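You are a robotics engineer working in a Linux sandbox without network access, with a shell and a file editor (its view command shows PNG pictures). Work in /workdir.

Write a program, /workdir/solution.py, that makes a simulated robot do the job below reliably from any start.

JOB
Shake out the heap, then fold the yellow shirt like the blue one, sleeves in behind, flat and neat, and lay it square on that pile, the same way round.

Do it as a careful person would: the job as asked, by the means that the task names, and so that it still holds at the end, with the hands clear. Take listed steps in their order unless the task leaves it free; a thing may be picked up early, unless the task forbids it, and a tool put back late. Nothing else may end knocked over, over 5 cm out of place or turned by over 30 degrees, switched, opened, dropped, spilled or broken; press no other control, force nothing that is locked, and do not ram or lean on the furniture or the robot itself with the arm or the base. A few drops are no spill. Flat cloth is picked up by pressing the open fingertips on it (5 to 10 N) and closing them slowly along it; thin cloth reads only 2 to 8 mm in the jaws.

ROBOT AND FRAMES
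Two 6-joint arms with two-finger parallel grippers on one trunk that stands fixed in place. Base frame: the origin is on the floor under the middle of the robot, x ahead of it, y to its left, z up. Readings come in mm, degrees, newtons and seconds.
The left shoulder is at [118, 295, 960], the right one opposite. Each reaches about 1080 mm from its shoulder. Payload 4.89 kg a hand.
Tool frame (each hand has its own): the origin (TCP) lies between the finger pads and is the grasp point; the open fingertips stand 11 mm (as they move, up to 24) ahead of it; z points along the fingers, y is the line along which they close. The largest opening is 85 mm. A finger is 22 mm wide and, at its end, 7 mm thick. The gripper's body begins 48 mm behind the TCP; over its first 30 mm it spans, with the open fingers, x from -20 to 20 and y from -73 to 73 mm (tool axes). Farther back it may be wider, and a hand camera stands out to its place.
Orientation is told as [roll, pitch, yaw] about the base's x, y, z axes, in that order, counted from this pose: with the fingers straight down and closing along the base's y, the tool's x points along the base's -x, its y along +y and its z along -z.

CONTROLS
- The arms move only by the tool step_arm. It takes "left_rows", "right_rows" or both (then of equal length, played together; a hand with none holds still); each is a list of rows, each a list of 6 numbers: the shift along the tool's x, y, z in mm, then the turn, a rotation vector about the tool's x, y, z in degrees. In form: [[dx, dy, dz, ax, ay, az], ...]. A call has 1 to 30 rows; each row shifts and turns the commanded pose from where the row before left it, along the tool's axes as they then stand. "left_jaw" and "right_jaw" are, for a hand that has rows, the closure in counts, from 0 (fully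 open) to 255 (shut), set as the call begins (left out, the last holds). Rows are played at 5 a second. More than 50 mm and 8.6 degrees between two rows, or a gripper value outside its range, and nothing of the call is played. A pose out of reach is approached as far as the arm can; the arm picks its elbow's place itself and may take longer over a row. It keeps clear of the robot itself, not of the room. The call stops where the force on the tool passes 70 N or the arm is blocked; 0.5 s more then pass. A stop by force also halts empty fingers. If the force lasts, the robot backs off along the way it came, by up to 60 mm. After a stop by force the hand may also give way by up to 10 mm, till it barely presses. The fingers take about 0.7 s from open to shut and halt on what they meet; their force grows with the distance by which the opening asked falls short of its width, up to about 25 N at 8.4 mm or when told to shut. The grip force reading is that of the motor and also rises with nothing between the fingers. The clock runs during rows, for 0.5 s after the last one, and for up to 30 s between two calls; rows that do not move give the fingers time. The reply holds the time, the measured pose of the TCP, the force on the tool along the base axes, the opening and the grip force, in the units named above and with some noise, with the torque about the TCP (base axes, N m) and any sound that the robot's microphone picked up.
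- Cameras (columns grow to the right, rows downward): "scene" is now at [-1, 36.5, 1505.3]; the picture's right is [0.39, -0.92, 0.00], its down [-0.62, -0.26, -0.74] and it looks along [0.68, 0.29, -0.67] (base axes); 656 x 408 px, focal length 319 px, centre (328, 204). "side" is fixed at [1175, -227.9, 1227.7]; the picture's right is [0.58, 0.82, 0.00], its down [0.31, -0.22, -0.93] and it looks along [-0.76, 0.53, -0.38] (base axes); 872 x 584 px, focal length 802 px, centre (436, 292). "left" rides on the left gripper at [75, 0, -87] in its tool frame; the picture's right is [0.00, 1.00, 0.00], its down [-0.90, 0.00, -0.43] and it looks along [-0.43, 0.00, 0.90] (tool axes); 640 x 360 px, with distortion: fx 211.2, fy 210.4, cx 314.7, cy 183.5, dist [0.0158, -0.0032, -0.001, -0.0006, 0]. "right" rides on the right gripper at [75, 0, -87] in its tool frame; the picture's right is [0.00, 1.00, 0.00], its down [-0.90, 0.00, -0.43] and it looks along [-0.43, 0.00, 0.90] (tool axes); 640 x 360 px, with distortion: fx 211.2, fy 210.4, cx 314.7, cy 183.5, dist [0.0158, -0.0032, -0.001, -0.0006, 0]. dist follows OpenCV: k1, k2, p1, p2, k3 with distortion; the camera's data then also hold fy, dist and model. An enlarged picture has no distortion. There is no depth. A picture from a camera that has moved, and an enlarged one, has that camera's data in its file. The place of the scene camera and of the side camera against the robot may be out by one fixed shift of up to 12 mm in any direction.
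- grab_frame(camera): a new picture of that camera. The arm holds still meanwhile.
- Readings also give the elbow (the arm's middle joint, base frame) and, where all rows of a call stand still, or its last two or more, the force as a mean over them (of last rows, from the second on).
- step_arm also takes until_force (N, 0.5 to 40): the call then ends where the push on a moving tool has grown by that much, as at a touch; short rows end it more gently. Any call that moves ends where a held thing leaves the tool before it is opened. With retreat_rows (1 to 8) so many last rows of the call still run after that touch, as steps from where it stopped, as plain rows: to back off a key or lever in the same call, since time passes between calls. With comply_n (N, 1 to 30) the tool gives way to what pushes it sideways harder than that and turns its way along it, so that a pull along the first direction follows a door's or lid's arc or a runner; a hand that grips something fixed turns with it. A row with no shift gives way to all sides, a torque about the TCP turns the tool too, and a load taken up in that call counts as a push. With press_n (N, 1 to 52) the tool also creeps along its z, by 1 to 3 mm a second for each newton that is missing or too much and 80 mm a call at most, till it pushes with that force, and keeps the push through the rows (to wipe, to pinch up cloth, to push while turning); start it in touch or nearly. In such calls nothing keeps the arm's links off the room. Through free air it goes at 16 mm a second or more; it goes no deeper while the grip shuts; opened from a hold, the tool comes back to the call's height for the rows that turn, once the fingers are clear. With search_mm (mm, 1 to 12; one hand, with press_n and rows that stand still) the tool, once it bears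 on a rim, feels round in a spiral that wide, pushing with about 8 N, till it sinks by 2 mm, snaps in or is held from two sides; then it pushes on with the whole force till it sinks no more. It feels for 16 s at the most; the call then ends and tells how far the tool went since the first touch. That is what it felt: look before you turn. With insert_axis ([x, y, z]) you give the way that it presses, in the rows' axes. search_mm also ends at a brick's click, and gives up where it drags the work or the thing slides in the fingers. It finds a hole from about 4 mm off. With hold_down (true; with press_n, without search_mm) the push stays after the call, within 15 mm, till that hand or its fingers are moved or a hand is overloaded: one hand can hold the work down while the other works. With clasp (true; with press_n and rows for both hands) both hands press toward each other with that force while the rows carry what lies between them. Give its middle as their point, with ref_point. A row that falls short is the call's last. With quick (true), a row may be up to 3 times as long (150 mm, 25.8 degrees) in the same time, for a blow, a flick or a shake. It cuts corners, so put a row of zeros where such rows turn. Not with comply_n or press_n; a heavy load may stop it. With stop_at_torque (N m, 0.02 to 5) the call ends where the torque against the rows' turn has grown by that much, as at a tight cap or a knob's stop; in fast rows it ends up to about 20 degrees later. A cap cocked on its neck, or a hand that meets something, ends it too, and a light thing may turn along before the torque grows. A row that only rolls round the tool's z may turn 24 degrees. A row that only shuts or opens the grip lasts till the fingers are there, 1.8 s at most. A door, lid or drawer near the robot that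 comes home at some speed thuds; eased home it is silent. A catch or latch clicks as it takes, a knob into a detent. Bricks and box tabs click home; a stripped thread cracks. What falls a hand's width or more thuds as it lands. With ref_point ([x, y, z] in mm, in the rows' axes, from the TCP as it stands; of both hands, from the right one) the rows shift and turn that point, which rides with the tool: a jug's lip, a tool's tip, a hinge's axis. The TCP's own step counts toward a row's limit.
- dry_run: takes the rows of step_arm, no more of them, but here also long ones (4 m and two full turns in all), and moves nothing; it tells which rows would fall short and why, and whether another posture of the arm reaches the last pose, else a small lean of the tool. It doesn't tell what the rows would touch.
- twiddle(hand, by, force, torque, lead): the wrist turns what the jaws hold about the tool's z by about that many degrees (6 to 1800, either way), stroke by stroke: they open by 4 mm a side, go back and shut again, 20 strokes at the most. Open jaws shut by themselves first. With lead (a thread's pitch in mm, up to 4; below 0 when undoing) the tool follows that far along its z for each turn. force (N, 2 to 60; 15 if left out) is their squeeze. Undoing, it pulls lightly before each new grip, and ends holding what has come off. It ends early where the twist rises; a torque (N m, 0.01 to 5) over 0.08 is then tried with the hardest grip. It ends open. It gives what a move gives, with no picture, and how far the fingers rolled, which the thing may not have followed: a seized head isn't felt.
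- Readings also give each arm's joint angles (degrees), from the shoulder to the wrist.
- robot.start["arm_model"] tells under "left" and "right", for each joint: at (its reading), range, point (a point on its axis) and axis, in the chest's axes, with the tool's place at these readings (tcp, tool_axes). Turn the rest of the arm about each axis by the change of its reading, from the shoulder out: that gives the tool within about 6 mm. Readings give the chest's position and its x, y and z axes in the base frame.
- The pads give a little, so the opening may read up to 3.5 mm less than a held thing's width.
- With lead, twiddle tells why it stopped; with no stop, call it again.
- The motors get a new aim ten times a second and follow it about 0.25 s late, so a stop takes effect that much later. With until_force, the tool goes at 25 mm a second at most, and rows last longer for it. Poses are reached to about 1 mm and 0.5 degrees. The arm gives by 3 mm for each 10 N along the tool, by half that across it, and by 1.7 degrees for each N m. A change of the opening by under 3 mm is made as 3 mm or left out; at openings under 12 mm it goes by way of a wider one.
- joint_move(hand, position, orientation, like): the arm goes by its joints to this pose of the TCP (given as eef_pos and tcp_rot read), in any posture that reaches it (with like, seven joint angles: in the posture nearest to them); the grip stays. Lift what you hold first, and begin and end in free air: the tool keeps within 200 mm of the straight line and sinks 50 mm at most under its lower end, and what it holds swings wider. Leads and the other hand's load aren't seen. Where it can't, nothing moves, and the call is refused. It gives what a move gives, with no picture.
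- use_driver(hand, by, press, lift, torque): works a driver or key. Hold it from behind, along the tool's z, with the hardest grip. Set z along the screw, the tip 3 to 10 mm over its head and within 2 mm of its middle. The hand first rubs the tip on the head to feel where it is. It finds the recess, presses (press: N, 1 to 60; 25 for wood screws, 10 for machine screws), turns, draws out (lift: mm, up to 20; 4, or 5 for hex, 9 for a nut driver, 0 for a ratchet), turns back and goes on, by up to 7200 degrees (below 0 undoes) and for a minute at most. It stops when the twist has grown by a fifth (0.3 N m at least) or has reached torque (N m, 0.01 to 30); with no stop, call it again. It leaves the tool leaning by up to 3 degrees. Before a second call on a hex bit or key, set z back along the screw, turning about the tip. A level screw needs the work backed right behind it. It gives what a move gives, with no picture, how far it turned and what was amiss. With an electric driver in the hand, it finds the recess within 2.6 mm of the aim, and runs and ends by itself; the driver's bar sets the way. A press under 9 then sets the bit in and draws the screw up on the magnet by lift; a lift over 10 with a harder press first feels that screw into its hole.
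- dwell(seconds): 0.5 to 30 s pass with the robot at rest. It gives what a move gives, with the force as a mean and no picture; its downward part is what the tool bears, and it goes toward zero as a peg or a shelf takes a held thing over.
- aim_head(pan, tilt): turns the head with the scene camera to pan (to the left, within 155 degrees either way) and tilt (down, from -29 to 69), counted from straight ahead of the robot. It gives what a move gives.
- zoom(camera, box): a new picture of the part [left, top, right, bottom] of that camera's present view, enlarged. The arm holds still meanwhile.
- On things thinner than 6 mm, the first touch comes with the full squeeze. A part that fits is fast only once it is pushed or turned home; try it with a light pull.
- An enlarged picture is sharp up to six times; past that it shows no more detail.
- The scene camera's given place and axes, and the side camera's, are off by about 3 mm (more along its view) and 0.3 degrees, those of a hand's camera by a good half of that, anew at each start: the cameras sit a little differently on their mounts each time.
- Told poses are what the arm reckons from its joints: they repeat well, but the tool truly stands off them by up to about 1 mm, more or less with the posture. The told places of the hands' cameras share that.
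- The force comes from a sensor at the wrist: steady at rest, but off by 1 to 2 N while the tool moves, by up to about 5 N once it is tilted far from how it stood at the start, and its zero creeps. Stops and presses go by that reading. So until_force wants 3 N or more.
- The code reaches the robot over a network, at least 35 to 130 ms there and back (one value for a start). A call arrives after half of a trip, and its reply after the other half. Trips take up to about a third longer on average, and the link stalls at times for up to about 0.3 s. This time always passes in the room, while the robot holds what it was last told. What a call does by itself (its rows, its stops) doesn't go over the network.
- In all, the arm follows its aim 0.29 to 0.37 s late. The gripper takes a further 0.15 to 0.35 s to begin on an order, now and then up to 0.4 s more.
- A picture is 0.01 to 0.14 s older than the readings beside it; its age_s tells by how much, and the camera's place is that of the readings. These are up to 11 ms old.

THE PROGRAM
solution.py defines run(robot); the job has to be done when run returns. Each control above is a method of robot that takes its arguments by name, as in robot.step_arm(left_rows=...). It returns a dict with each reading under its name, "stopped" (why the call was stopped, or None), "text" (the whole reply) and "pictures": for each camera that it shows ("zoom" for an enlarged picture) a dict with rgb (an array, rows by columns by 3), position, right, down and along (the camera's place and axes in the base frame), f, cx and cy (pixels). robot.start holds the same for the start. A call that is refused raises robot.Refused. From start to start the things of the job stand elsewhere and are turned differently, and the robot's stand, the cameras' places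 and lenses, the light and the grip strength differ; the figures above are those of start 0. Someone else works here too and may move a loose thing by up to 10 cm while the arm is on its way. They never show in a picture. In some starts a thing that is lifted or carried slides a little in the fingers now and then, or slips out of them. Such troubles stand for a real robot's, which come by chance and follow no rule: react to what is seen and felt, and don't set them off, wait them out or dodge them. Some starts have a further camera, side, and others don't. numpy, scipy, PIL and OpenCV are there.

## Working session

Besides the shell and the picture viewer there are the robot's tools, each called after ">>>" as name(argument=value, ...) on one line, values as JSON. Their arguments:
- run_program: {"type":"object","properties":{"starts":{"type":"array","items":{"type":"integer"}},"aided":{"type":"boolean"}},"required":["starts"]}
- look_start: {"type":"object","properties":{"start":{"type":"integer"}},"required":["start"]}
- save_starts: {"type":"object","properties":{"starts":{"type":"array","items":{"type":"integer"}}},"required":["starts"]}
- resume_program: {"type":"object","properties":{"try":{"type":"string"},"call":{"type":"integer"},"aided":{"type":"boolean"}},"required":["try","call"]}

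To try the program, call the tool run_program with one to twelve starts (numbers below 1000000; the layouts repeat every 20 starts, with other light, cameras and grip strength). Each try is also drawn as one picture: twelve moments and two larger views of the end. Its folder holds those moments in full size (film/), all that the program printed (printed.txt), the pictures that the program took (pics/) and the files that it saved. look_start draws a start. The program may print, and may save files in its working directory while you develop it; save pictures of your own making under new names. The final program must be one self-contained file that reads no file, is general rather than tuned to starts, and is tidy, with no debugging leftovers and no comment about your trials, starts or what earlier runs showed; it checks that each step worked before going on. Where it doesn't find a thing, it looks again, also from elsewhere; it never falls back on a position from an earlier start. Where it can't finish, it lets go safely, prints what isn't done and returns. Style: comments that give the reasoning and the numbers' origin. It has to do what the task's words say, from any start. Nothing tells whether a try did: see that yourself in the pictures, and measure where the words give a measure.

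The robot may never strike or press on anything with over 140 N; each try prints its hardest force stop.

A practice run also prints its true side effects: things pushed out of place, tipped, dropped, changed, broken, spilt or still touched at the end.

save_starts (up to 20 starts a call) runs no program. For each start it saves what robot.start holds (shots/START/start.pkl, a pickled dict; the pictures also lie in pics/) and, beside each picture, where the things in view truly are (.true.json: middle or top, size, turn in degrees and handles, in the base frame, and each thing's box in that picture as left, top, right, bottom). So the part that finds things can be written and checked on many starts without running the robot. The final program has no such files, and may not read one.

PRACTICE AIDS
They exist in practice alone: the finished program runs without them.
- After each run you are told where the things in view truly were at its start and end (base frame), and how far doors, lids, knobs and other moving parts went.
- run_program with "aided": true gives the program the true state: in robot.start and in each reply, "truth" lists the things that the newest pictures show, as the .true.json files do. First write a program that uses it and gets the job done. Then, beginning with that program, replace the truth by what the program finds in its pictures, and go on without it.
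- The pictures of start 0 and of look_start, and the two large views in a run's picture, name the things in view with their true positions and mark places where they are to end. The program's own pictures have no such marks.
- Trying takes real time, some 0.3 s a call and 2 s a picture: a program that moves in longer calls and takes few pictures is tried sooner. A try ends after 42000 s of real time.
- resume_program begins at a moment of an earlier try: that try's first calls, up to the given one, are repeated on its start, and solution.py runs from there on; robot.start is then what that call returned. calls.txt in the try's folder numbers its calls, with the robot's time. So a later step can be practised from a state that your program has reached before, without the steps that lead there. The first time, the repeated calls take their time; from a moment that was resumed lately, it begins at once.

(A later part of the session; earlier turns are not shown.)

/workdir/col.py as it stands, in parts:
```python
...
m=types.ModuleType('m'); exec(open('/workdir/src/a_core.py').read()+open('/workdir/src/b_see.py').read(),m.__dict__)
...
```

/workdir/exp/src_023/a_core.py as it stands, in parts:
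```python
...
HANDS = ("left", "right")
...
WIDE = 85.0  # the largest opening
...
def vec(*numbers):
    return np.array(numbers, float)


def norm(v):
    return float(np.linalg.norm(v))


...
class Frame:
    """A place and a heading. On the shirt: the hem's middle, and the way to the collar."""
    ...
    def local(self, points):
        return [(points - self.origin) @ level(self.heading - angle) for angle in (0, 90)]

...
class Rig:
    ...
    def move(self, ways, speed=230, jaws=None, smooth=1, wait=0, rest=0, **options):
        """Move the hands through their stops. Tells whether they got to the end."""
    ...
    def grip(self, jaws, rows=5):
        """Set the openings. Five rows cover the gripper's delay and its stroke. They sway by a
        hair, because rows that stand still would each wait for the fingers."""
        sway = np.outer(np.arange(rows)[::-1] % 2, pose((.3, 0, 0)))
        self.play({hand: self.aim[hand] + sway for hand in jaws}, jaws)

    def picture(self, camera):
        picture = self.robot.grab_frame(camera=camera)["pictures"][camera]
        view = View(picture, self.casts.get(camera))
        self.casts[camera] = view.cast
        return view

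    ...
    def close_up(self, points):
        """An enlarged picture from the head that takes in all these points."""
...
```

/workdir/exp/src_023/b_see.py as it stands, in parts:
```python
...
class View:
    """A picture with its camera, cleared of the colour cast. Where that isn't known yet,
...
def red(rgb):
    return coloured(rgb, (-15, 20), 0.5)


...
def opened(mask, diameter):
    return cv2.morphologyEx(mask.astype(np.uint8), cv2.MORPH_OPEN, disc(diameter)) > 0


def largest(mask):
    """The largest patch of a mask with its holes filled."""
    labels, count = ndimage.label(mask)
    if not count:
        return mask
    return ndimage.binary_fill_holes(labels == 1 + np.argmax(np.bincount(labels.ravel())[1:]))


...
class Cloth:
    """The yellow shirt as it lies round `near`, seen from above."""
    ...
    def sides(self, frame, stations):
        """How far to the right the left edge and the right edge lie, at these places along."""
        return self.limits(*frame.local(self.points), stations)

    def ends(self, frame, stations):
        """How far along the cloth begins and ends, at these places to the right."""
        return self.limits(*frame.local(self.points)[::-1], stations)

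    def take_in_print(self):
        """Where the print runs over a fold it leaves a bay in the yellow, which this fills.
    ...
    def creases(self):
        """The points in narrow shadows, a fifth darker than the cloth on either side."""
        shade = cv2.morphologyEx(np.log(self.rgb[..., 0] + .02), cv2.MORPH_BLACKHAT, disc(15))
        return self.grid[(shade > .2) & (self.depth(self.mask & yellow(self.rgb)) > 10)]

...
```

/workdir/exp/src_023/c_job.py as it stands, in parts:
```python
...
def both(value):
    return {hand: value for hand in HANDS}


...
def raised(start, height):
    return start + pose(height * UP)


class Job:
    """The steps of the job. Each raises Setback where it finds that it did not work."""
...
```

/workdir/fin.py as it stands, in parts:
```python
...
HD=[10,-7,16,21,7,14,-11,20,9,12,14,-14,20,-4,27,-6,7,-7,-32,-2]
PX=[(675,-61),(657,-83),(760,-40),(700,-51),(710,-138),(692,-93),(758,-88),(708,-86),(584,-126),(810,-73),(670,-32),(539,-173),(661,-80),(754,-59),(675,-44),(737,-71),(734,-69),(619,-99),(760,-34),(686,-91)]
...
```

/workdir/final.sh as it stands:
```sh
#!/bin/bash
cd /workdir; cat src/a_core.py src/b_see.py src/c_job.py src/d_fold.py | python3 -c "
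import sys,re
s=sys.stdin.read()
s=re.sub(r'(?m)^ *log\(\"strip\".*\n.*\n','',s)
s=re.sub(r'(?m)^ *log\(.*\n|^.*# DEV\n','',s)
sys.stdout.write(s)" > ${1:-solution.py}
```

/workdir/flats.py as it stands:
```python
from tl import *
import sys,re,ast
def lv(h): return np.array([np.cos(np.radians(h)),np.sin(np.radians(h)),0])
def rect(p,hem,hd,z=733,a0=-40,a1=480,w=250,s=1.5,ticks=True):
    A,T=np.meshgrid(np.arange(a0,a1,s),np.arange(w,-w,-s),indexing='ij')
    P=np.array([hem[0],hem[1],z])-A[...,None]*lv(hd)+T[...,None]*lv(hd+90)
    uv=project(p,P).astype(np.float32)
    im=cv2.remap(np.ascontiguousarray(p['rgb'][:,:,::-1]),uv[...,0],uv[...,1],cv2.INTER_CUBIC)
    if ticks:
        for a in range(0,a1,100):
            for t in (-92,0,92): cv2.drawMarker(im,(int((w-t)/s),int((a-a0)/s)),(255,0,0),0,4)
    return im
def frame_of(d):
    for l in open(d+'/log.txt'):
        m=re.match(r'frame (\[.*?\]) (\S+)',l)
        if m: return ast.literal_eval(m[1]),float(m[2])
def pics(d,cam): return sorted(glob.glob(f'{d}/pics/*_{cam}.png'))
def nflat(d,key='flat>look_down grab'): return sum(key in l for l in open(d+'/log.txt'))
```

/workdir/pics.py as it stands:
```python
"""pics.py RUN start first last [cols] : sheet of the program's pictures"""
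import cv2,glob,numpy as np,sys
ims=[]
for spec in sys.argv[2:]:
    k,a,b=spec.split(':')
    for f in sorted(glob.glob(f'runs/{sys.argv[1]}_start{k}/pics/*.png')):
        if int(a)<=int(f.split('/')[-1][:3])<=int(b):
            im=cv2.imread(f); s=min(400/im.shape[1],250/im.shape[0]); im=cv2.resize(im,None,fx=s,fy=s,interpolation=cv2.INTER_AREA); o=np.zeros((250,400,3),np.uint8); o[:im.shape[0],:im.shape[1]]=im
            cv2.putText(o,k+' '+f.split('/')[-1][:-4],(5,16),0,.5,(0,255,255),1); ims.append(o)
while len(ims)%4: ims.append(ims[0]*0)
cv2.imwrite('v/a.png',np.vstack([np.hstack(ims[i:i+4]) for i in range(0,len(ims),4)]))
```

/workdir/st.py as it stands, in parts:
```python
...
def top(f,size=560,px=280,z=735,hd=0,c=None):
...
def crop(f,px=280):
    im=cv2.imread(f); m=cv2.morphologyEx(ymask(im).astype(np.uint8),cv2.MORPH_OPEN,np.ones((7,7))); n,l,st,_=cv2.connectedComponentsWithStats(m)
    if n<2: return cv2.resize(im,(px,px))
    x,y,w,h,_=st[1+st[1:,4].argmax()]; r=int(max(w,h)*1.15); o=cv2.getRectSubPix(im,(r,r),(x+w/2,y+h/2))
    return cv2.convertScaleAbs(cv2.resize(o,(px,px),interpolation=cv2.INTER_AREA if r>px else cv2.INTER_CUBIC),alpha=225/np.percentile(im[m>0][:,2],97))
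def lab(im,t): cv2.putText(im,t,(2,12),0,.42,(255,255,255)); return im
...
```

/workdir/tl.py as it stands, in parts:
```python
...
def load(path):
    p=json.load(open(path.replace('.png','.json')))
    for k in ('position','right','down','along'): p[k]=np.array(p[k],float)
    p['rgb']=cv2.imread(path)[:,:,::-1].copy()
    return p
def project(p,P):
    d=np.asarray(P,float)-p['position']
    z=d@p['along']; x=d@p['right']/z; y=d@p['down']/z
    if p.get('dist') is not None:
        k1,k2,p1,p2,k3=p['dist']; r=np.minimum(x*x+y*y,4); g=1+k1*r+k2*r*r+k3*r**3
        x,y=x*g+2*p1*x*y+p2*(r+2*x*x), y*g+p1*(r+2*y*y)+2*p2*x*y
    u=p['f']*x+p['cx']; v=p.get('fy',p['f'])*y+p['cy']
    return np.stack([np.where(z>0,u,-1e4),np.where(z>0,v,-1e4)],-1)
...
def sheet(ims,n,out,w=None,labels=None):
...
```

View /workdir/v/a.png

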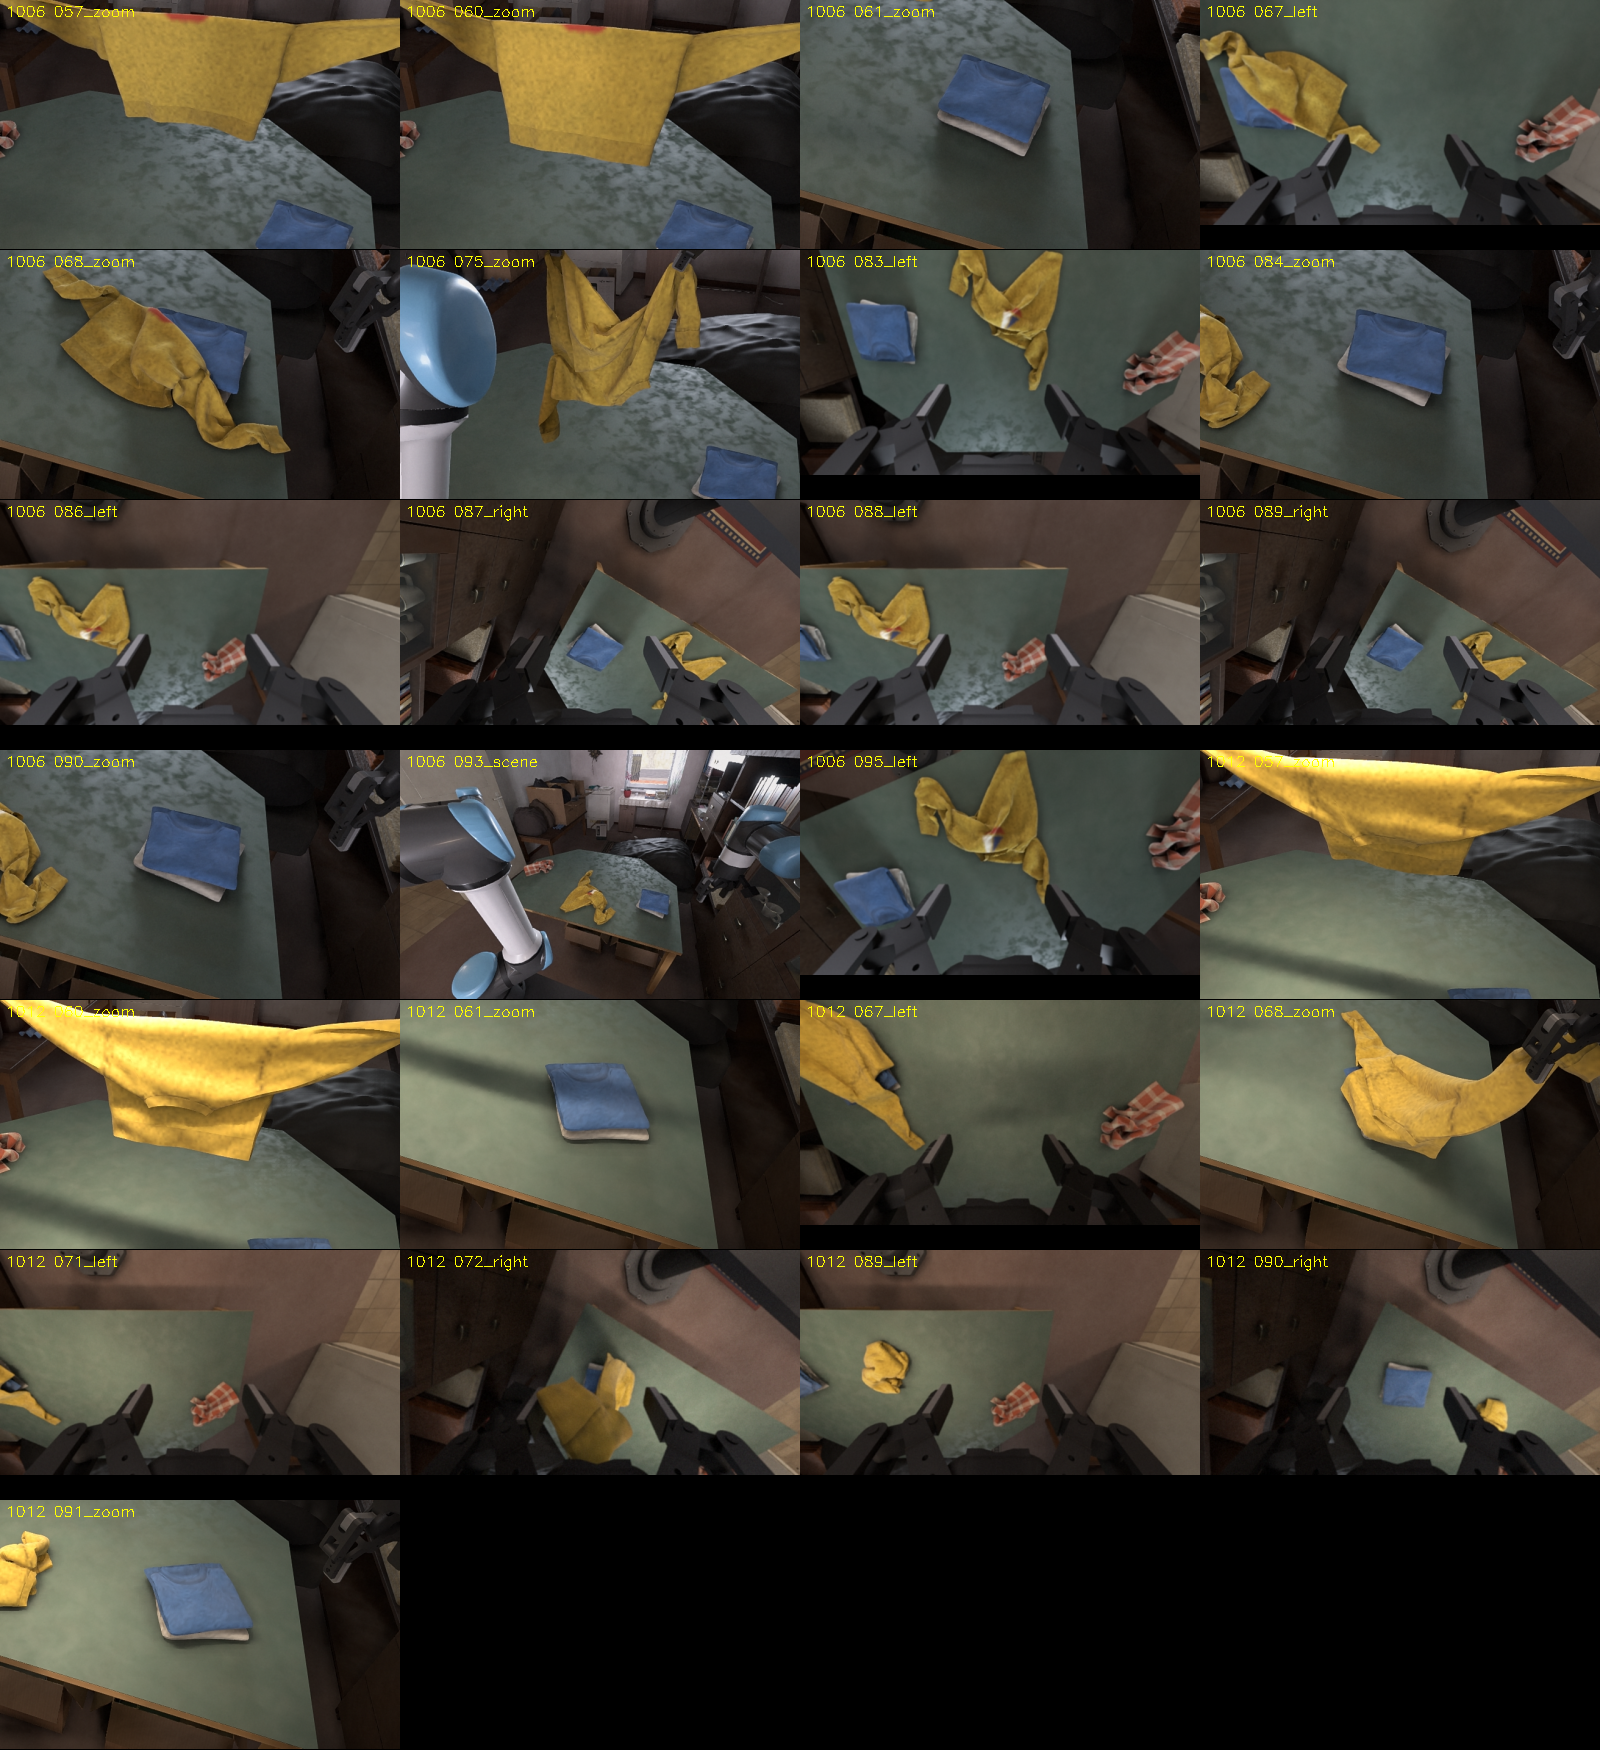

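```bash
cd /workdir; export OMP_NUM_THREADS=1; cat st.py; cat col.py | head -30; cat runs/023_start1000/pics/143_zoom.json | head -c 900; echo; tail -32 runs/023_start1000/calls.txt | tr '\n' ';'
```

```text
"""stage pictures of real runs: st.py RUN starts..."""
from flats import *
def shots(d):
    """[(who, file)] for each picture taken"""
    F=sorted(f for f in glob.glob(d+'/pics/*.png')); L=[l for l in open(d+'/log.txt') if re.match(r'#\d+ \S* (grab|zoom)',l)]
    F=F[len(F)-len(L):]; return [(l.split()[1],f) for l,f in zip(L,F)]
def ymask(im): h=cv2.cvtColor(im,cv2.COLOR_BGR2HSV); return (h[...,0]>16)&(h[...,0]<31)&(h[...,1]>120)
def top(f,size=560,px=280,z=735,hd=0,c=None):
    p=load(f)
    if c is None:
        im=ortho(p,z,350,1150,-350,750,5,False); m=cv2.morphologyEx(ymask(im).astype(np.uint8),cv2.MORPH_OPEN,np.ones((3,3))); n,l,st,_=cv2.connectedComponentsWithStats(m)
        if n<2: return np.zeros((px,px,3),np.uint8)
        x,y,w,h,_=st[1+st[1:,4].argmax()]; c=(1150-5*(y+h/2),750-5*(x+w/2))
    g=np.linspace(size/2,-size/2,px); P=np.array([c[0],c[1],z])+g[:,None,None]*lv(hd)+g[None,:,None]*lv(hd+90); uv=project(p,P).astype(np.float32)
    im=cv2.remap(np.ascontiguousarray(p['rgb'][:,:,::-1]),uv[...,0],uv[...,1],cv2.INTER_CUBIC); m=ymask(im)
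    return cv2.convertScaleAbs(im,alpha=225/np.percentile(im[m][:,2],97)) if m.any() else im
def crop(f,px=280):
    im=cv2.imread(f); m=cv2.morphologyEx(ymask(im).astype(np.uint8),cv2.MORPH_OPEN,np.ones((7,7))); n,l,st,_=cv2.connectedComponentsWithStats(m)
    if n<2: return cv2.resize(im,(px,px))
    x,y,w,h,_=st[1+st[1:,4].argmax()]; r=int(max(w,h)*1.15); o=cv2.getRectSubPix(im,(r,r),(x+w/2,y+h/2))
    return cv2.convertScaleAbs(cv2.resize(o,(px,px),interpolation=cv2.INTER_AREA if r>px else cv2.INTER_CUBIC),alpha=225/np.percentile(im[m>0][:,2],97))
def lab(im,t): cv2.putText(im,t,(2,12),0,.42,(255,255,255)); return im
if __name__=='__main__':
    ims=[]
    for k in sys.argv[2:]:
        S=shots(f'runs/{sys.argv[1]}_start{k}')
        for key,size in(('hang_by_hem',640),('find_fold_line',560),('fold_second_side',500),('tuck_in',420),('bring_to_edge>measure',300),('inspect',320)):
            f=[f for w,f in S if key in w and 'zoom' not in f]
            ims.append(lab(top(f[0 if 'hem' in key else -1],size,z=785 if key=='inspect' else 735),f'{k} {key} {size}') if f else np.zeros((280,280,3),np.uint8))
    sheet(ims,6,'v/a.png')
import sys; sys.path.insert(0,'/workdir')
from fin import *
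import json,types,os
m=types.ModuleType('m'); exec(open('/workdir/src/a_core.py').read()+open('/workdir/src/b_see.py').read(),m.__dict__)
def samples():
    for d in sorted(glob.glob('shots/*'),key=lambda d:int(d.split('/')[1])):
        k=int(d.split('/')[1])
        for cam in('scene','left','right'):
            f=f'{d}/pics/000_{cam}'
            if not os.path.exists(f+'.png'): continue
            j=json.load(open(f+'.true.json')); j=j if isinstance(j,list) else j['things']
            v=m.View(load(f+'.png'))
            if np.isfinite(v.cast).all(): yield k,cam,v,{t['name']:t for t in j}
if __name__=='__main__':
    R={'y':[],'b':[],'t':[]}
    for k,cam,v,T in samples():
        for key,name,r in(('y','yellow shirt',40),('b','folded blue shirt',60)):
            if name in T:
                c=v.colours(m.floor_plan(np.array(T[name]['centre'])+(0,0,15),r,4)); h=cv2.cvtColor(c,cv2.COLOR_RGB2HSV).reshape(-1,3)
                ok=(h[:,1]>.3)&(abs(h[:,0]-45)<25) if key=='y' else (h[:,1]>.08)&(abs(h[:,0]-220)<45)&(h[:,2]>.15)
                if ok.mean()>.85: R[key].append((k,cam,*np.percentile(h[ok],[3,50,97],axis=0).T.ravel()))
        c=v.colours(m.plane(m.vec(0,0,730),m.level(0),m.level(90),np.arange(540,900,8.),np.arange(-200,650,8.))).reshape(-1,3); c=c[c.sum(1)>.3]
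        if len(c)>2500: h=cv2.cvtColor(np.median(c,axis=0)[None,None],cv2.COLOR_RGB2HSV)[0,0]; R['t'].append((k,cam,*np.repeat(h,3)))
    np.set_printoptions(precision=2,suppress=True,linewidth=150)
    for key in R:
        A=np.array([r[2:] for r in R[key]]); print(key,len(A)); print(np.percentile(A,[0,5,50,95,100],axis=0))
        for c in(1,4,7): o=np.argsort(A[:,c]); print('  lo',[R[key][i][:2] for i in o[:3]],'hi',[R[key][i][:2] for i in o[-3:]])
{"position": [5.0, 29.5, 1511.8], "right": [0.3075, -0.9515, 0.0], "down": [-0.587, -0.1897, -0.787], "along": [0.7489, 0.242, -0.6169], "f": 1170.7, "cx": 265.4, "cy": 52.5, "age_s": 0.112}
100 181.6 s step_arm;101 185.6 s step_arm;102 187.7 s step_arm;103 189.5 s step_arm;104 189.6 s grab_frame;105 189.7 s zoom;106 191.5 s step_arm;107 191.6 s grab_frame;108 191.7 s zoom;109 194.2 s step_arm;110 195.8 s step_arm;111 197.7 s step_arm;112 199.3 s step_arm;113 201.1 s step_arm;114 207.4 s step_arm;115 210.4 s step_arm;116 213.6 s step_arm;117 213.7 s zoom;118 213.8 s zoom;119 216.6 s step_arm;120 219.2 s step_arm;121 221.0 s step_arm;122 222.8 s step_arm;123 224.2 s step_arm;124 225.6 s step_arm;125 227.6 s step_arm;126 229.6 s step_arm;127 231.6 s step_arm;128 232.8 s step_arm;129 235.1 s step_arm;130 235.2 s grab_frame;131 236.6 s step_arm;
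```

```bash
cd /workdir; export OMP_NUM_THREADS=1; cat > pouch.py <<'EOF'
from col import *
E={**dict.fromkeys((0,3,4,7,9),520),**dict.fromkeys((1,2,6,10,13,14,15,16,18,19),470),**dict.fromkeys((5,8,12,17),420),11:370}
ims=[]
for k in sys.argv[2:]:
    F=sorted(glob.glob(f'runs/{sys.argv[1]}_start{k}/pics/*.png')); i=int(k)%20; e=E[i]
    L=[f for f in F if 'left' in f][-1]; Z=[f for f in F if 'zoom' in f][-2]
    a=top(L,280,250,745); 
    v=m.View(load(L)); c=m.Cloth(v,m.vec(e+50,150,745)); fold=c.points[:,0].max(); y=np.median(c.points[:,1]); held=np.percentile(c.points[:,0],99)-e+3
    p=load(Z); g=np.linspace(-140,140,250); P=np.array([e+max(held,560-e),y+30,730+held+110-70])+g[:,None,None]*np.array([0,0,-1])+g[None,:,None]*np.array([0,-1,0]); uv=project(p,P).astype(np.float32)
    b=cv2.remap(np.ascontiguousarray(p['rgb'][:,:,::-1]),uv[...,0],uv[...,1],cv2.INTER_CUBIC); cv2.line(b,(0,62),(250,62),(255,255,255)); cv2.line(b,(125,0),(125,250),(255,255,255))
    f=top(F[-1],280,250,790,HD[i],PX[i]); r=int(92*250/280); cv2.rectangle(f,(125-r,125-r),(125+r,125+r),(255,255,255),1)
    ims+=[lab(a,f'{k} E{e} y{y:.0f}'),lab(b,f'held {held:.0f}'),f]
sheet(ims,6,'v/a.png')
EOF
python3 pouch.py 023 1000 1003 1004 1006 1007 1008 1009 1010 1012 1014 1015 1018
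```

```text
(no output)
```

View /workdir/v/a.png

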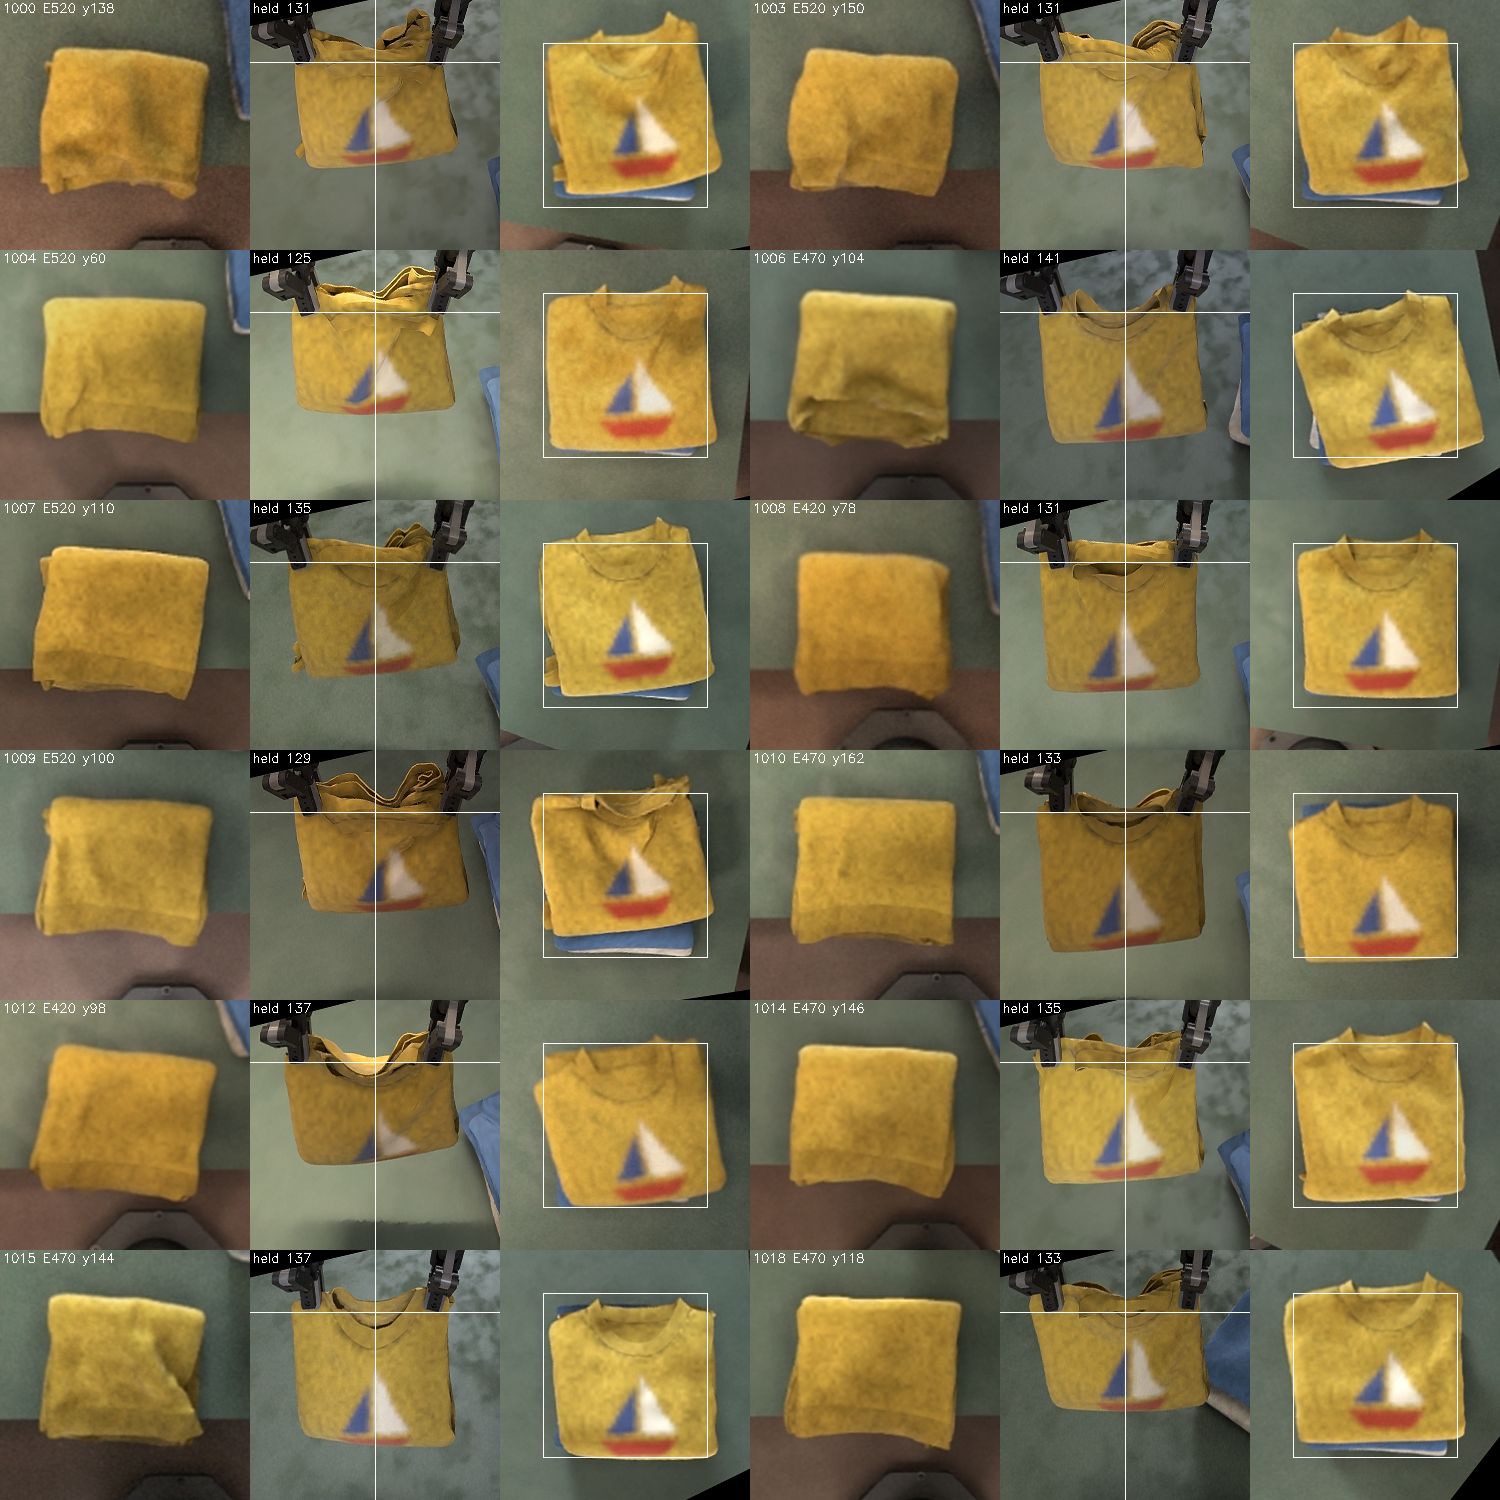

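```bash
cd /workdir; export OMP_NUM_THREADS=1; ls runs/023_start1014/pics | grep "left\|right" | grep png | tr '\n' ' '; cat > stg.py <<'EOF'
"""stg.py RUN k:n,n,n ... rectified hand pictures"""
from fin import *
ims=[]
for spec in sys.argv[3:]:
    k,ns=spec.split(':')
    for n in ns.split(','):
        f=glob.glob(f'runs/{sys.argv[1]}_start{k}/pics/{int(n):03d}_*.png')[0]
        ims.append(lab(crop(f,300) if 'zoom' in f else top(f,500,300,735),f'{k} {n}'))
sheet(ims,int(sys.argv[2]),'v/a.png')
EOF
./mk.sh 17500 src/a_core.py src/b_see.py src/c_job.py src/d_fold.py; python3 reach.py seed=1,noise=0 9 2 0 13; for i in 9 2 13; do grep "lay_on_pile" /tmp/mock$i.txt | tail -9 | cut -c1-200 | sed 's/F\[[^]]*\]//g'; done; ./final.sh
```

```text
000_left.png 000_right.png 005_left.png 019_right.png 025_right.png 031_left.png 039_left.png 049_right.png 063_left.png 079_left.png 095_left.png 106_left.png 112_right.png 118_left.png 128_left.png 137_left.png 140_right.png 167_right.png 170_left.png 171_right.png 172_left.png 173_right.png 178_right.png 184_left.png 192_right.png 195_right.png 203_left.png 215_left.png 228_left.png 241_left.png 254_left.png 264_left.png 274_left.png 281_right.png 286_left.png 295_left.png 303_left.png 306_right.png 331_right.png 334_left.png 335_right.png 336_left.png 337_right.png 342_right.png 348_left.png 355_right.png 361_right.png 373_left.png 385_left.png 398_left.png 408_left.png 417_left.png 423_right.png 429_left.png 437_left.png 440_right.png 464_right.png 2 ok 192.4 cpu 1.1
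9 ok 192.2 cpu 1.1
13 ok 192.8 cpu 1.1
0 ok 207.2 cpu 1.2
#122 fold_and_stack>lay_on_pile>clamp step 3 {'left_jaw': 171, 'right_jaw': 171} t=167.2 real=1 | l [511, 192, 765] [-51, 10, 78]  w28.000000000000004 | r [510, 42, 765] [-51, -10, 102
#123 fold_and_stack>lay_on_pile>clamp step 4 {'left_jaw': 255, 'right_jaw': 255} t=168.7 real=1 | l [508, 192, 758] [-51, 10, 78]  w4 | r [507, 42, 758] [-51, -10, 102] F[0.0, 0.0, 0.0
#124 fold_and_stack>lay_on_pile>carry step 12 {} t=171.8 real=1 | l [655, 222, 1001] [-5, 15, 89]  w4 | r [654, 72, 1000] [-5, -15, 91]  w4 
#125 fold_and_stack>lay_on_pile zoom  {'camera': 'scene'} t=None real=1 
#126 fold_and_stack>lay_on_pile>follow_pile>glance_at_pile zoom  {'camera': 'scene'} t=None real=1 
#127 fold_and_stack>lay_on_pile>carry step 10 {} t=174.5 real=1 | l [700, -19, 981] [0, 15, 102]  w4 | r [731, -166, 981] [0, -15, 102]  w4 
#128 fold_and_stack>lay_on_pile>carry step 12 {} t=177.6 real=1 | l [856, 17, 826] [16, 20, 108]  w4 | r [882, -134, 827] [0, -15, 102]  w4 
#129 fold_and_stack>lay_on_pile>let_go>grip step 2 {'left_jaw': 147, 'right_jaw': 147} t=178.7 real=1 | l [856, 17, 826] [16, 20, 108]  w36.00000000000001 | r [882, -134, 827] [0, -15,
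#130 fold_and_stack>lay_on_pile>let_go step 4 {} t=180.2 real=2 | l [907, 35, 882] [19, 37, 114]  w36.00000000000001 | r [929, -124, 886] [-16, -14, 106]  w36.000000000
#122 fold_and_stack>lay_on_pile>clamp step 3 {'left_jaw': 171, 'right_jaw': 171} t=167.9 real=1 | l [466, 210, 767] [-40, 7, 84]  w28.000000000000004 | r [464, 64, 767] [-40, -7, 96] F
#123 fold_and_stack>lay_on_pile>clamp step 4 {'left_jaw': 255, 'right_jaw': 255} t=169.4 real=1 | l [462, 210, 761] [-40, 7, 84]  w4 | r [460, 64, 761] [-40, -7, 96]  w
#124 fold_and_stack>lay_on_pile>carry step 11 {} t=172.2 real=1 | l [605, 240, 1001] [-5, 9, 89]  w4 | r [604, 94, 1001] [-5, -9, 91]  w4 
#125 fold_and_stack>lay_on_pile zoom  {'camera': 'scene'} t=None real=1 
#126 fold_and_stack>lay_on_pile>follow_pile>glance_at_pile zoom  {'camera': 'scene'} t=None real=1 
#127 fold_and_stack>lay_on_pile>carry step 10 {} t=174.8 real=1 | l [646, 6, 981] [0, 15, 106]  w4 | r [686, -139, 981] [0, -15, 106]  w4 
#128 fold_and_stack>lay_on_pile>carry step 10 {} t=177.5 real=1 | l [805, 51, 824] [31, 13, 114]  w4 | r [842, -102, 823] [18, -32, 96]  w4 
#129 fold_and_stack>lay_on_pile>let_go>grip step 2 {'left_jaw': 147, 'right_jaw': 147} t=178.6 real=1 | l [805, 51, 824] [31, 13, 114]  w36.00000000000001 | r [842, -102, 823] [18, -32
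#130 fold_and_stack>lay_on_pile>let_go step 4 {} t=180.1 real=1 | l [854, 72, 881] [34, 28, 124]  w36.00000000000001 | r [888, -88, 884] [0, -33, 106]  w36.000000000000
#122 fold_and_stack>lay_on_pile>clamp step 3 {'left_jaw': 171, 'right_jaw': 171} t=167.9 real=1 | l [465, 223, 767] [-40, 3, 87]  w28.000000000000004 | r [465, 77, 766] [-41, -11, 99] 
#123 fold_and_stack>lay_on_pile>clamp step 4 {'left_jaw': 255, 'right_jaw': 255} t=169.4 real=1 | l [461, 223, 761] [-40, 3, 87]  w4 | r [461, 77, 760] [-41, -11, 99]  
#124 fold_and_stack>lay_on_pile>carry step 11 {} t=172.2 real=1 | l [605, 253, 1002] [-5, 4, 90]  w4 | r [604, 107, 1001] [-5, -14, 91]  w4 
#125 fold_and_stack>lay_on_pile zoom  {'camera': 'scene'} t=None real=1 
#126 fold_and_stack>lay_on_pile>follow_pile>glance_at_pile zoom  {'camera': 'scene'} t=None real=1 
#127 fold_and_stack>lay_on_pile>carry step 10 {} t=174.8 real=1 | l [660, 24, 981] [0, 15, 86]  w4 | r [649, -126, 981] [0, -15, 86]  w4 
#128 fold_and_stack>lay_on_pile>carry step 9 {} t=177.3 real=1 | l [820, 13, 826] [16, 14, 90]  w4 | r [814, -140, 823] [32, -18, 75]  w4 
#129 fold_and_stack>lay_on_pile>let_go>grip step 2 {'left_jaw': 147, 'right_jaw': 147} t=178.4 real=1 | l [820, 13, 826] [16, 14, 90]  w36.00000000000001 | r [814, -140, 823] [32, -18,
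#130 fold_and_stack>lay_on_pile>let_go step 7 {} t=180.5 real=2 | l [868, 9, 887] [0, 15, 86]  w36.00000000000001 | r [862, -143, 886] [16, -20, 80]  w36.00000000000001
```

```bash
cd /workdir; export OMP_NUM_THREADS=1; python3 stg.py 023 6 1014:79,95,106,118,128,167 1014:241,254,264,274,295,331 1014:385,398,408,417,429,464
```

```text
(no output)
```

View /workdir/v/a.png

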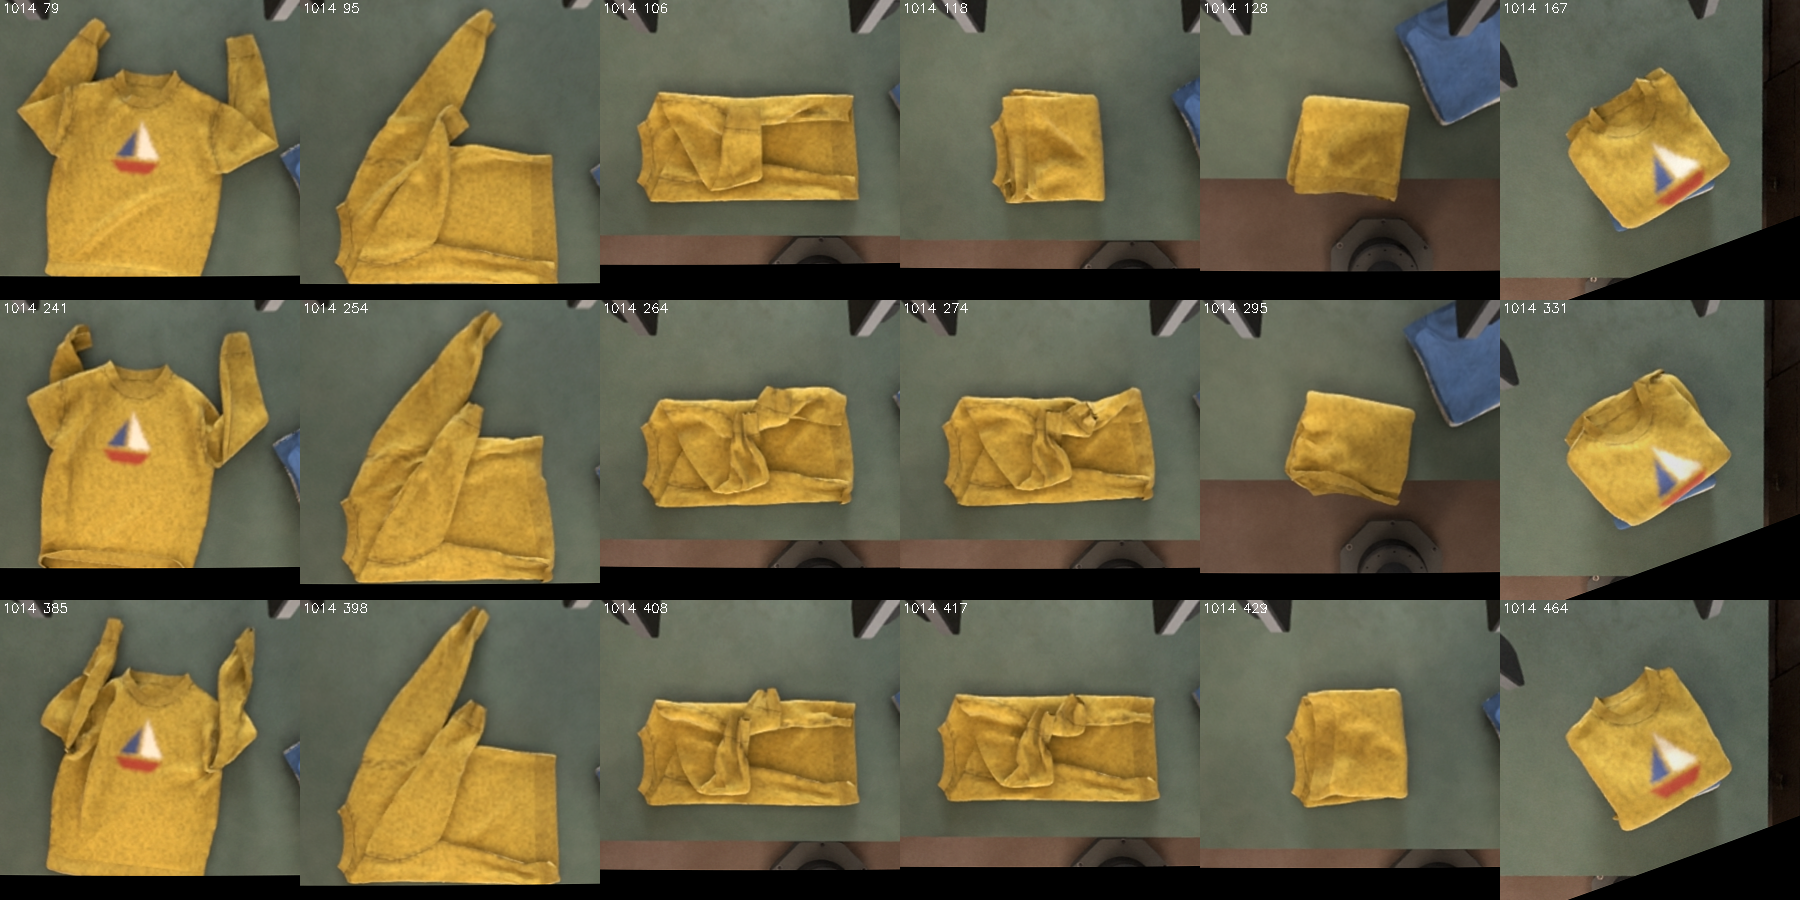

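```bash
cd /workdir; export OMP_NUM_THREADS=1; cat > meas.py <<'EOF'
"""meas.py RUN starts: measures of the last picture in the pile's frame"""
from col import *
from scipy.signal import find_peaks
OV={'023':{1006:(752,-93,-2),1012:(657,-83,25),1009:(813,-74,13)}}
R=[]
for k in sys.argv[2:]:
    k,_,n=k.partition(':'); F=sorted(glob.glob(f'runs/{sys.argv[1]}_start{k}/pics/{n}*_right.png')); i=int(k)%20
    x,y,hd=OV.get(sys.argv[1],{}).get(int(k),(*PX[i],HD[i])); v=m.View(load(F[-1])); fr=m.Frame(m.vec(x,y,793),hd); c=m.Cloth(v,fr.origin)
    hull=c.grid[m.largest(m.opened(m.red(c.rgb)&(np.linalg.norm(c.grid-fr.origin,axis=2)<130),3))]; mot=c.take_in_print()
    a,r=fr.local(c.points); st=np.arange(-54,55,9.); e=c.ends(fr,st); s=c.sides(fr,st)
    rot=lambda y:np.degrees(np.polyfit(st,y,1)[0]); ha,hr=fr.local(hull.mean(0)); l,rr=c.sides(fr,[ha+25])[:,0]
    xs=np.arange(-74,75,2.); top_=np.array([a[abs(r-x)<1.5].max() if (abs(r-x)<1.5).any() else 0 for x in xs]); top_=top_-np.polyval(np.polyfit(xs,top_,1),xs)
    tl,tr=xs[:30][top_[:30].argmax()],xs[45:][top_[45:].argmax()]; l2,r2=c.sides(fr,[np.median(e[1])-35])[:,0]
    cr=fr.local(c.creases())[0]
    row=[np.median(e[0]),np.median(e[1]),np.median(s[0]),np.median(s[1]),a.min(),a.max(),r.min(),r.max(),rot(e[0]),-rot(s[0]),-rot(s[1]),hr-(l+rr)/2,rr-hr,(tl+tr)/2-(l2+r2)/2,r2-(tl+tr)/2,4*np.sum(cr<30),4*np.sum(cr>=30)]
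    R.append(row); print(k,*[f'{x:6.0f}' for x in row])
print('    ',*[f'{x:>6}' for x in 'near far left right amin amax rmin rmax rotN rotL rotR print pr-R collar co-R crease crC'.split()])
print('mean',*[f'{x:6.1f}' for x in np.mean(R,0)]); print('sd  ',*[f'{x:6.1f}' for x in np.std(R,0)])
EOF
python3 meas.py 023 1000 1003 1004 1006 1007 1008 1009 1010 1012 1014:167 1014:331 1014 1015 1018
```

```text
1000    -73    100    -83     97    -75    122    -89    107      6      8      9      8     81     11     75      4      8
1003    -75    103    -85     95    -76    117    -90    103      3      9      8      7     81     -0     86      0    392
1004    -81     91    -85     94    -83    106    -86    102      0      3      6      8     81     13     74      0     48
1006    -91     78    -82     96    -92     90    -88    104      0      9      6      4     84     -2     93      0    676
1007    -73    104    -89     92    -78    116    -95     99      6      6      7     10     79      2     86     28     40
1008    -79     93    -79     91    -81    103    -86     94     -3      5      1      1     83      8     81      0    100
1009    -64     90    -94     89    -69    106   -104     96      5      6      7     12     79     -5     97    132   1044
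1010    -94     76    -89     91    -96     88    -94     92      2      6      1      8     79      2     89      0     48
1012    -82     92    -88     99    -84     98    -97    105      1     11      3     10     81    -10    107      0     32
1014    -82     93    -85    100    -84    102    -91    110      5      9      8     17     74      3     87      0    300
1014    -80     95    -92    101    -84     99   -100    111      7     11      7     18     78      1     91      0    228
1014    -82    102    -84     98    -84    110    -93    100      3      6      2     12     78     13     78      0    144
1015    -91     75    -79    100    -94     83    -83    103     -2      5      2      3     84      7     84      0    436
1018    -73     96    -92     99    -75    110   -100    101      2      8      3      9     85     18     80      0    308
       near    far   left  right   amin   amax   rmin   rmax   rotN   rotL   rotR  print   pr-R collar   co-R crease    crC
mean  -79.9   92.0  -86.1   95.8  -82.4  103.5  -92.5  102.0    2.5    7.3    5.0    9.1   80.5    4.3   86.2   11.7  271.7
sd      7.9    9.1    4.5    3.8    7.4   11.0    5.9    5.4    2.8    2.4    2.8    4.5    2.9    7.5    8.6   34.1  284.3
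```

```bash
cd /workdir; export OMP_NUM_THREADS=1; for k in 1006 1012; do sed -n 44,58p runs/023_start$k/calls.txt | tr '\n' ';'; echo; done; cat > exp/snag2.py <<'EOF'
def run(robot):
    job = Job(robot); rig = job.rig
    rig.table, rig.edge = 730., 420.
    rig.casts = {k: np.ones(3, np.float32) for k in ("left", "right", "scene")}
    rig.head_view = rig.picture("scene")
    def shot():
        rig.picture("right"); p = rig.aim["right"][:3]
        rig.close_up([p + vec(0, y, z) for y in (-130, 130) for z in (-60, 130)])
    rig.picture("left"); shot()
    rig.grip(both(45), 3); shot()
    rig.grip(both(WIDE), 3); shot()
    rig.move({h: [raised(rig.aim[h], 110)] for h in HANDS}); shot(); rig.picture("left")
EOF
./mk.sh 17500 src/a_core.py src/b_see.py src/c_job.py src/d_fold.py exp/snag2.py
```

```text
44 75.9 s step_arm;45 79.0 s step_arm;46 79.1 s zoom;47 84.2 s step_arm;48 84.3 s zoom;49 84.4 s zoom;50 89.1 s step_arm;51 92.5 s step_arm;52 94.3 s step_arm;53 97.1 s step_arm;54 97.2 s grab_frame;55 97.3 s zoom;56 100.4 s step_arm;57 101.6 s step_arm;58 107.5 s step_arm;
44 75.1 s step_arm;45 78.3 s step_arm;46 78.3 s zoom;47 83.5 s step_arm;48 83.5 s zoom;49 83.6 s zoom;50 87.6 s step_arm;51 89.9 s step_arm;52 91.8 s step_arm;53 94.6 s step_arm;54 94.6 s grab_frame;55 94.7 s zoom;56 97.3 s step_arm;57 97.3 s grab_frame;58 97.4 s grab_frame;
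```

>>> resume_program(try="023_start1012", call=50)

```text
start 1012: the program ran to its end; ended at 94 s after 14 calls; force stops 0; side effects: child top is still touched; picture: runs/024_start1012/film.png
truly, at the start (base frame, mm): yellow shirt middle [651.0, 311.0, 753.0], its own corners (two of the hem, then the upper outer ends) [[738.0, 350.0, 732.0], [741.0, 281.0, 733.0], [652.0, 237.0, 743.0], [588.0, 344.0, 735.0]], the middle of its top edge [629.0, 256.0, 732.0], 20% lying open; folded blue shirt middle [661.0, -80.0, 768.0], turned -70.0 degrees; folded white shirt middle [655.0, -75.0, 743.0], turned -73.0 degrees
truly, at the end (base frame, mm): yellow shirt middle [846.0, 295.0, 779.0], its own corners (two of the hem, then the upper outer ends) [[892.0, 594.0, 731.0], [883.0, 41.0, 930.0], [808.0, 138.0, 796.0], [803.0, 439.0, 734.0]], the middle of its top edge [766.0, 278.0, 736.0], 51% lying open; checked cloth middle [830.0, 777.0, 752.0], its own corners [[797.0, 688.0, 731.0], [913.0, 752.0, 731.0], [928.0, 779.0, 731.0], [692.0, 829.0, 731.0]], 28% lying open; folded blue shirt middle [661.0, -80.0, 768.0], turned -70.0 degrees; folded white shirt middle [655.0, -75.0, 743.0], turned -73.0 degrees
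```

```bash
cd /workdir; ./final.sh; cat runs/024_start1012/log.txt | grep step | cut -c1-220; python3 pics.py 024 1012:0:200; for d in runs/023_start*; do echo -n "$d "; sed -n 40,60p $d/calls.txt | awk '{printf substr($4,1,1)}'; echo; done; grep -c "snap step 22" runs/021_*/log.txt | tr '\n' ' '
```

```text
#5 grip step 3 {'left_jaw': 120, 'right_jaw': 120} t=89.8 real=60 | l [900, 583, 834] [0, 0, -35] F[-0.3, 0.3, 0.2] w44.8 | r [893, 72, 832] [0, -24, 50] F[-0.5, 0.9, -0.6] w45.1 
#8 grip step 3 {'left_jaw': 0, 'right_jaw': 0} t=91.9 real=107 | l [900, 583, 834] [0, 0, -35] F[-0.1, 0.1, 0.2] w84.8 | r [893, 72, 832] [0, -24, 50] F[-0.4, 1.1, -0.1] w85.1 
#11  step 3 {} t=93.4 real=136 | l [900, 583, 944] [0, 0, -35] F[-0.3, -0.3, -0.2] w84.8 | r [893, 72, 943] [0, -24, 50] F[0.0, 1.5, -0.5] w85.1 
runs/023_start1000 zgsssszzssssgzsssszss
runs/023_start1003 zgsssszzssssgzsssszss
runs/023_start1004 zgsssszzssssgzsssszss
runs/023_start1006 zgsssszszzssssgzssssz
runs/023_start1007 zgsssszzssssgzsssszss
runs/023_start1008 zgsssszzssssgzsssszss
runs/023_start1009 zgsssszzssssgzsssszss
runs/023_start1010 zgsssszzssssgzsssszss
runs/023_start1012 zgsssszszzssssgzsggss
runs/023_start1014 zgsssszzssssgzsssszss
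runs/023_start1015 szgssssszgsssszszzsss
runs/023_start1018 zgsssszzssssgzsssszss
runs/021_start209/log.txt:0 runs/021_start211/log.txt:0 runs/021_start214/log.txt:1 runs/021_start222/log.txt:0 runs/021_start225/log.txt:0 runs/021_start233/log.txt:1 runs/021_start237/log.txt:1 runs/021_start239/log.txt:0 runs/021_start241/log.txt:0 runs/021_start248/log.txt:0 runs/021_start252/log.txt:1 runs/021_start256/log.txt:0 
```

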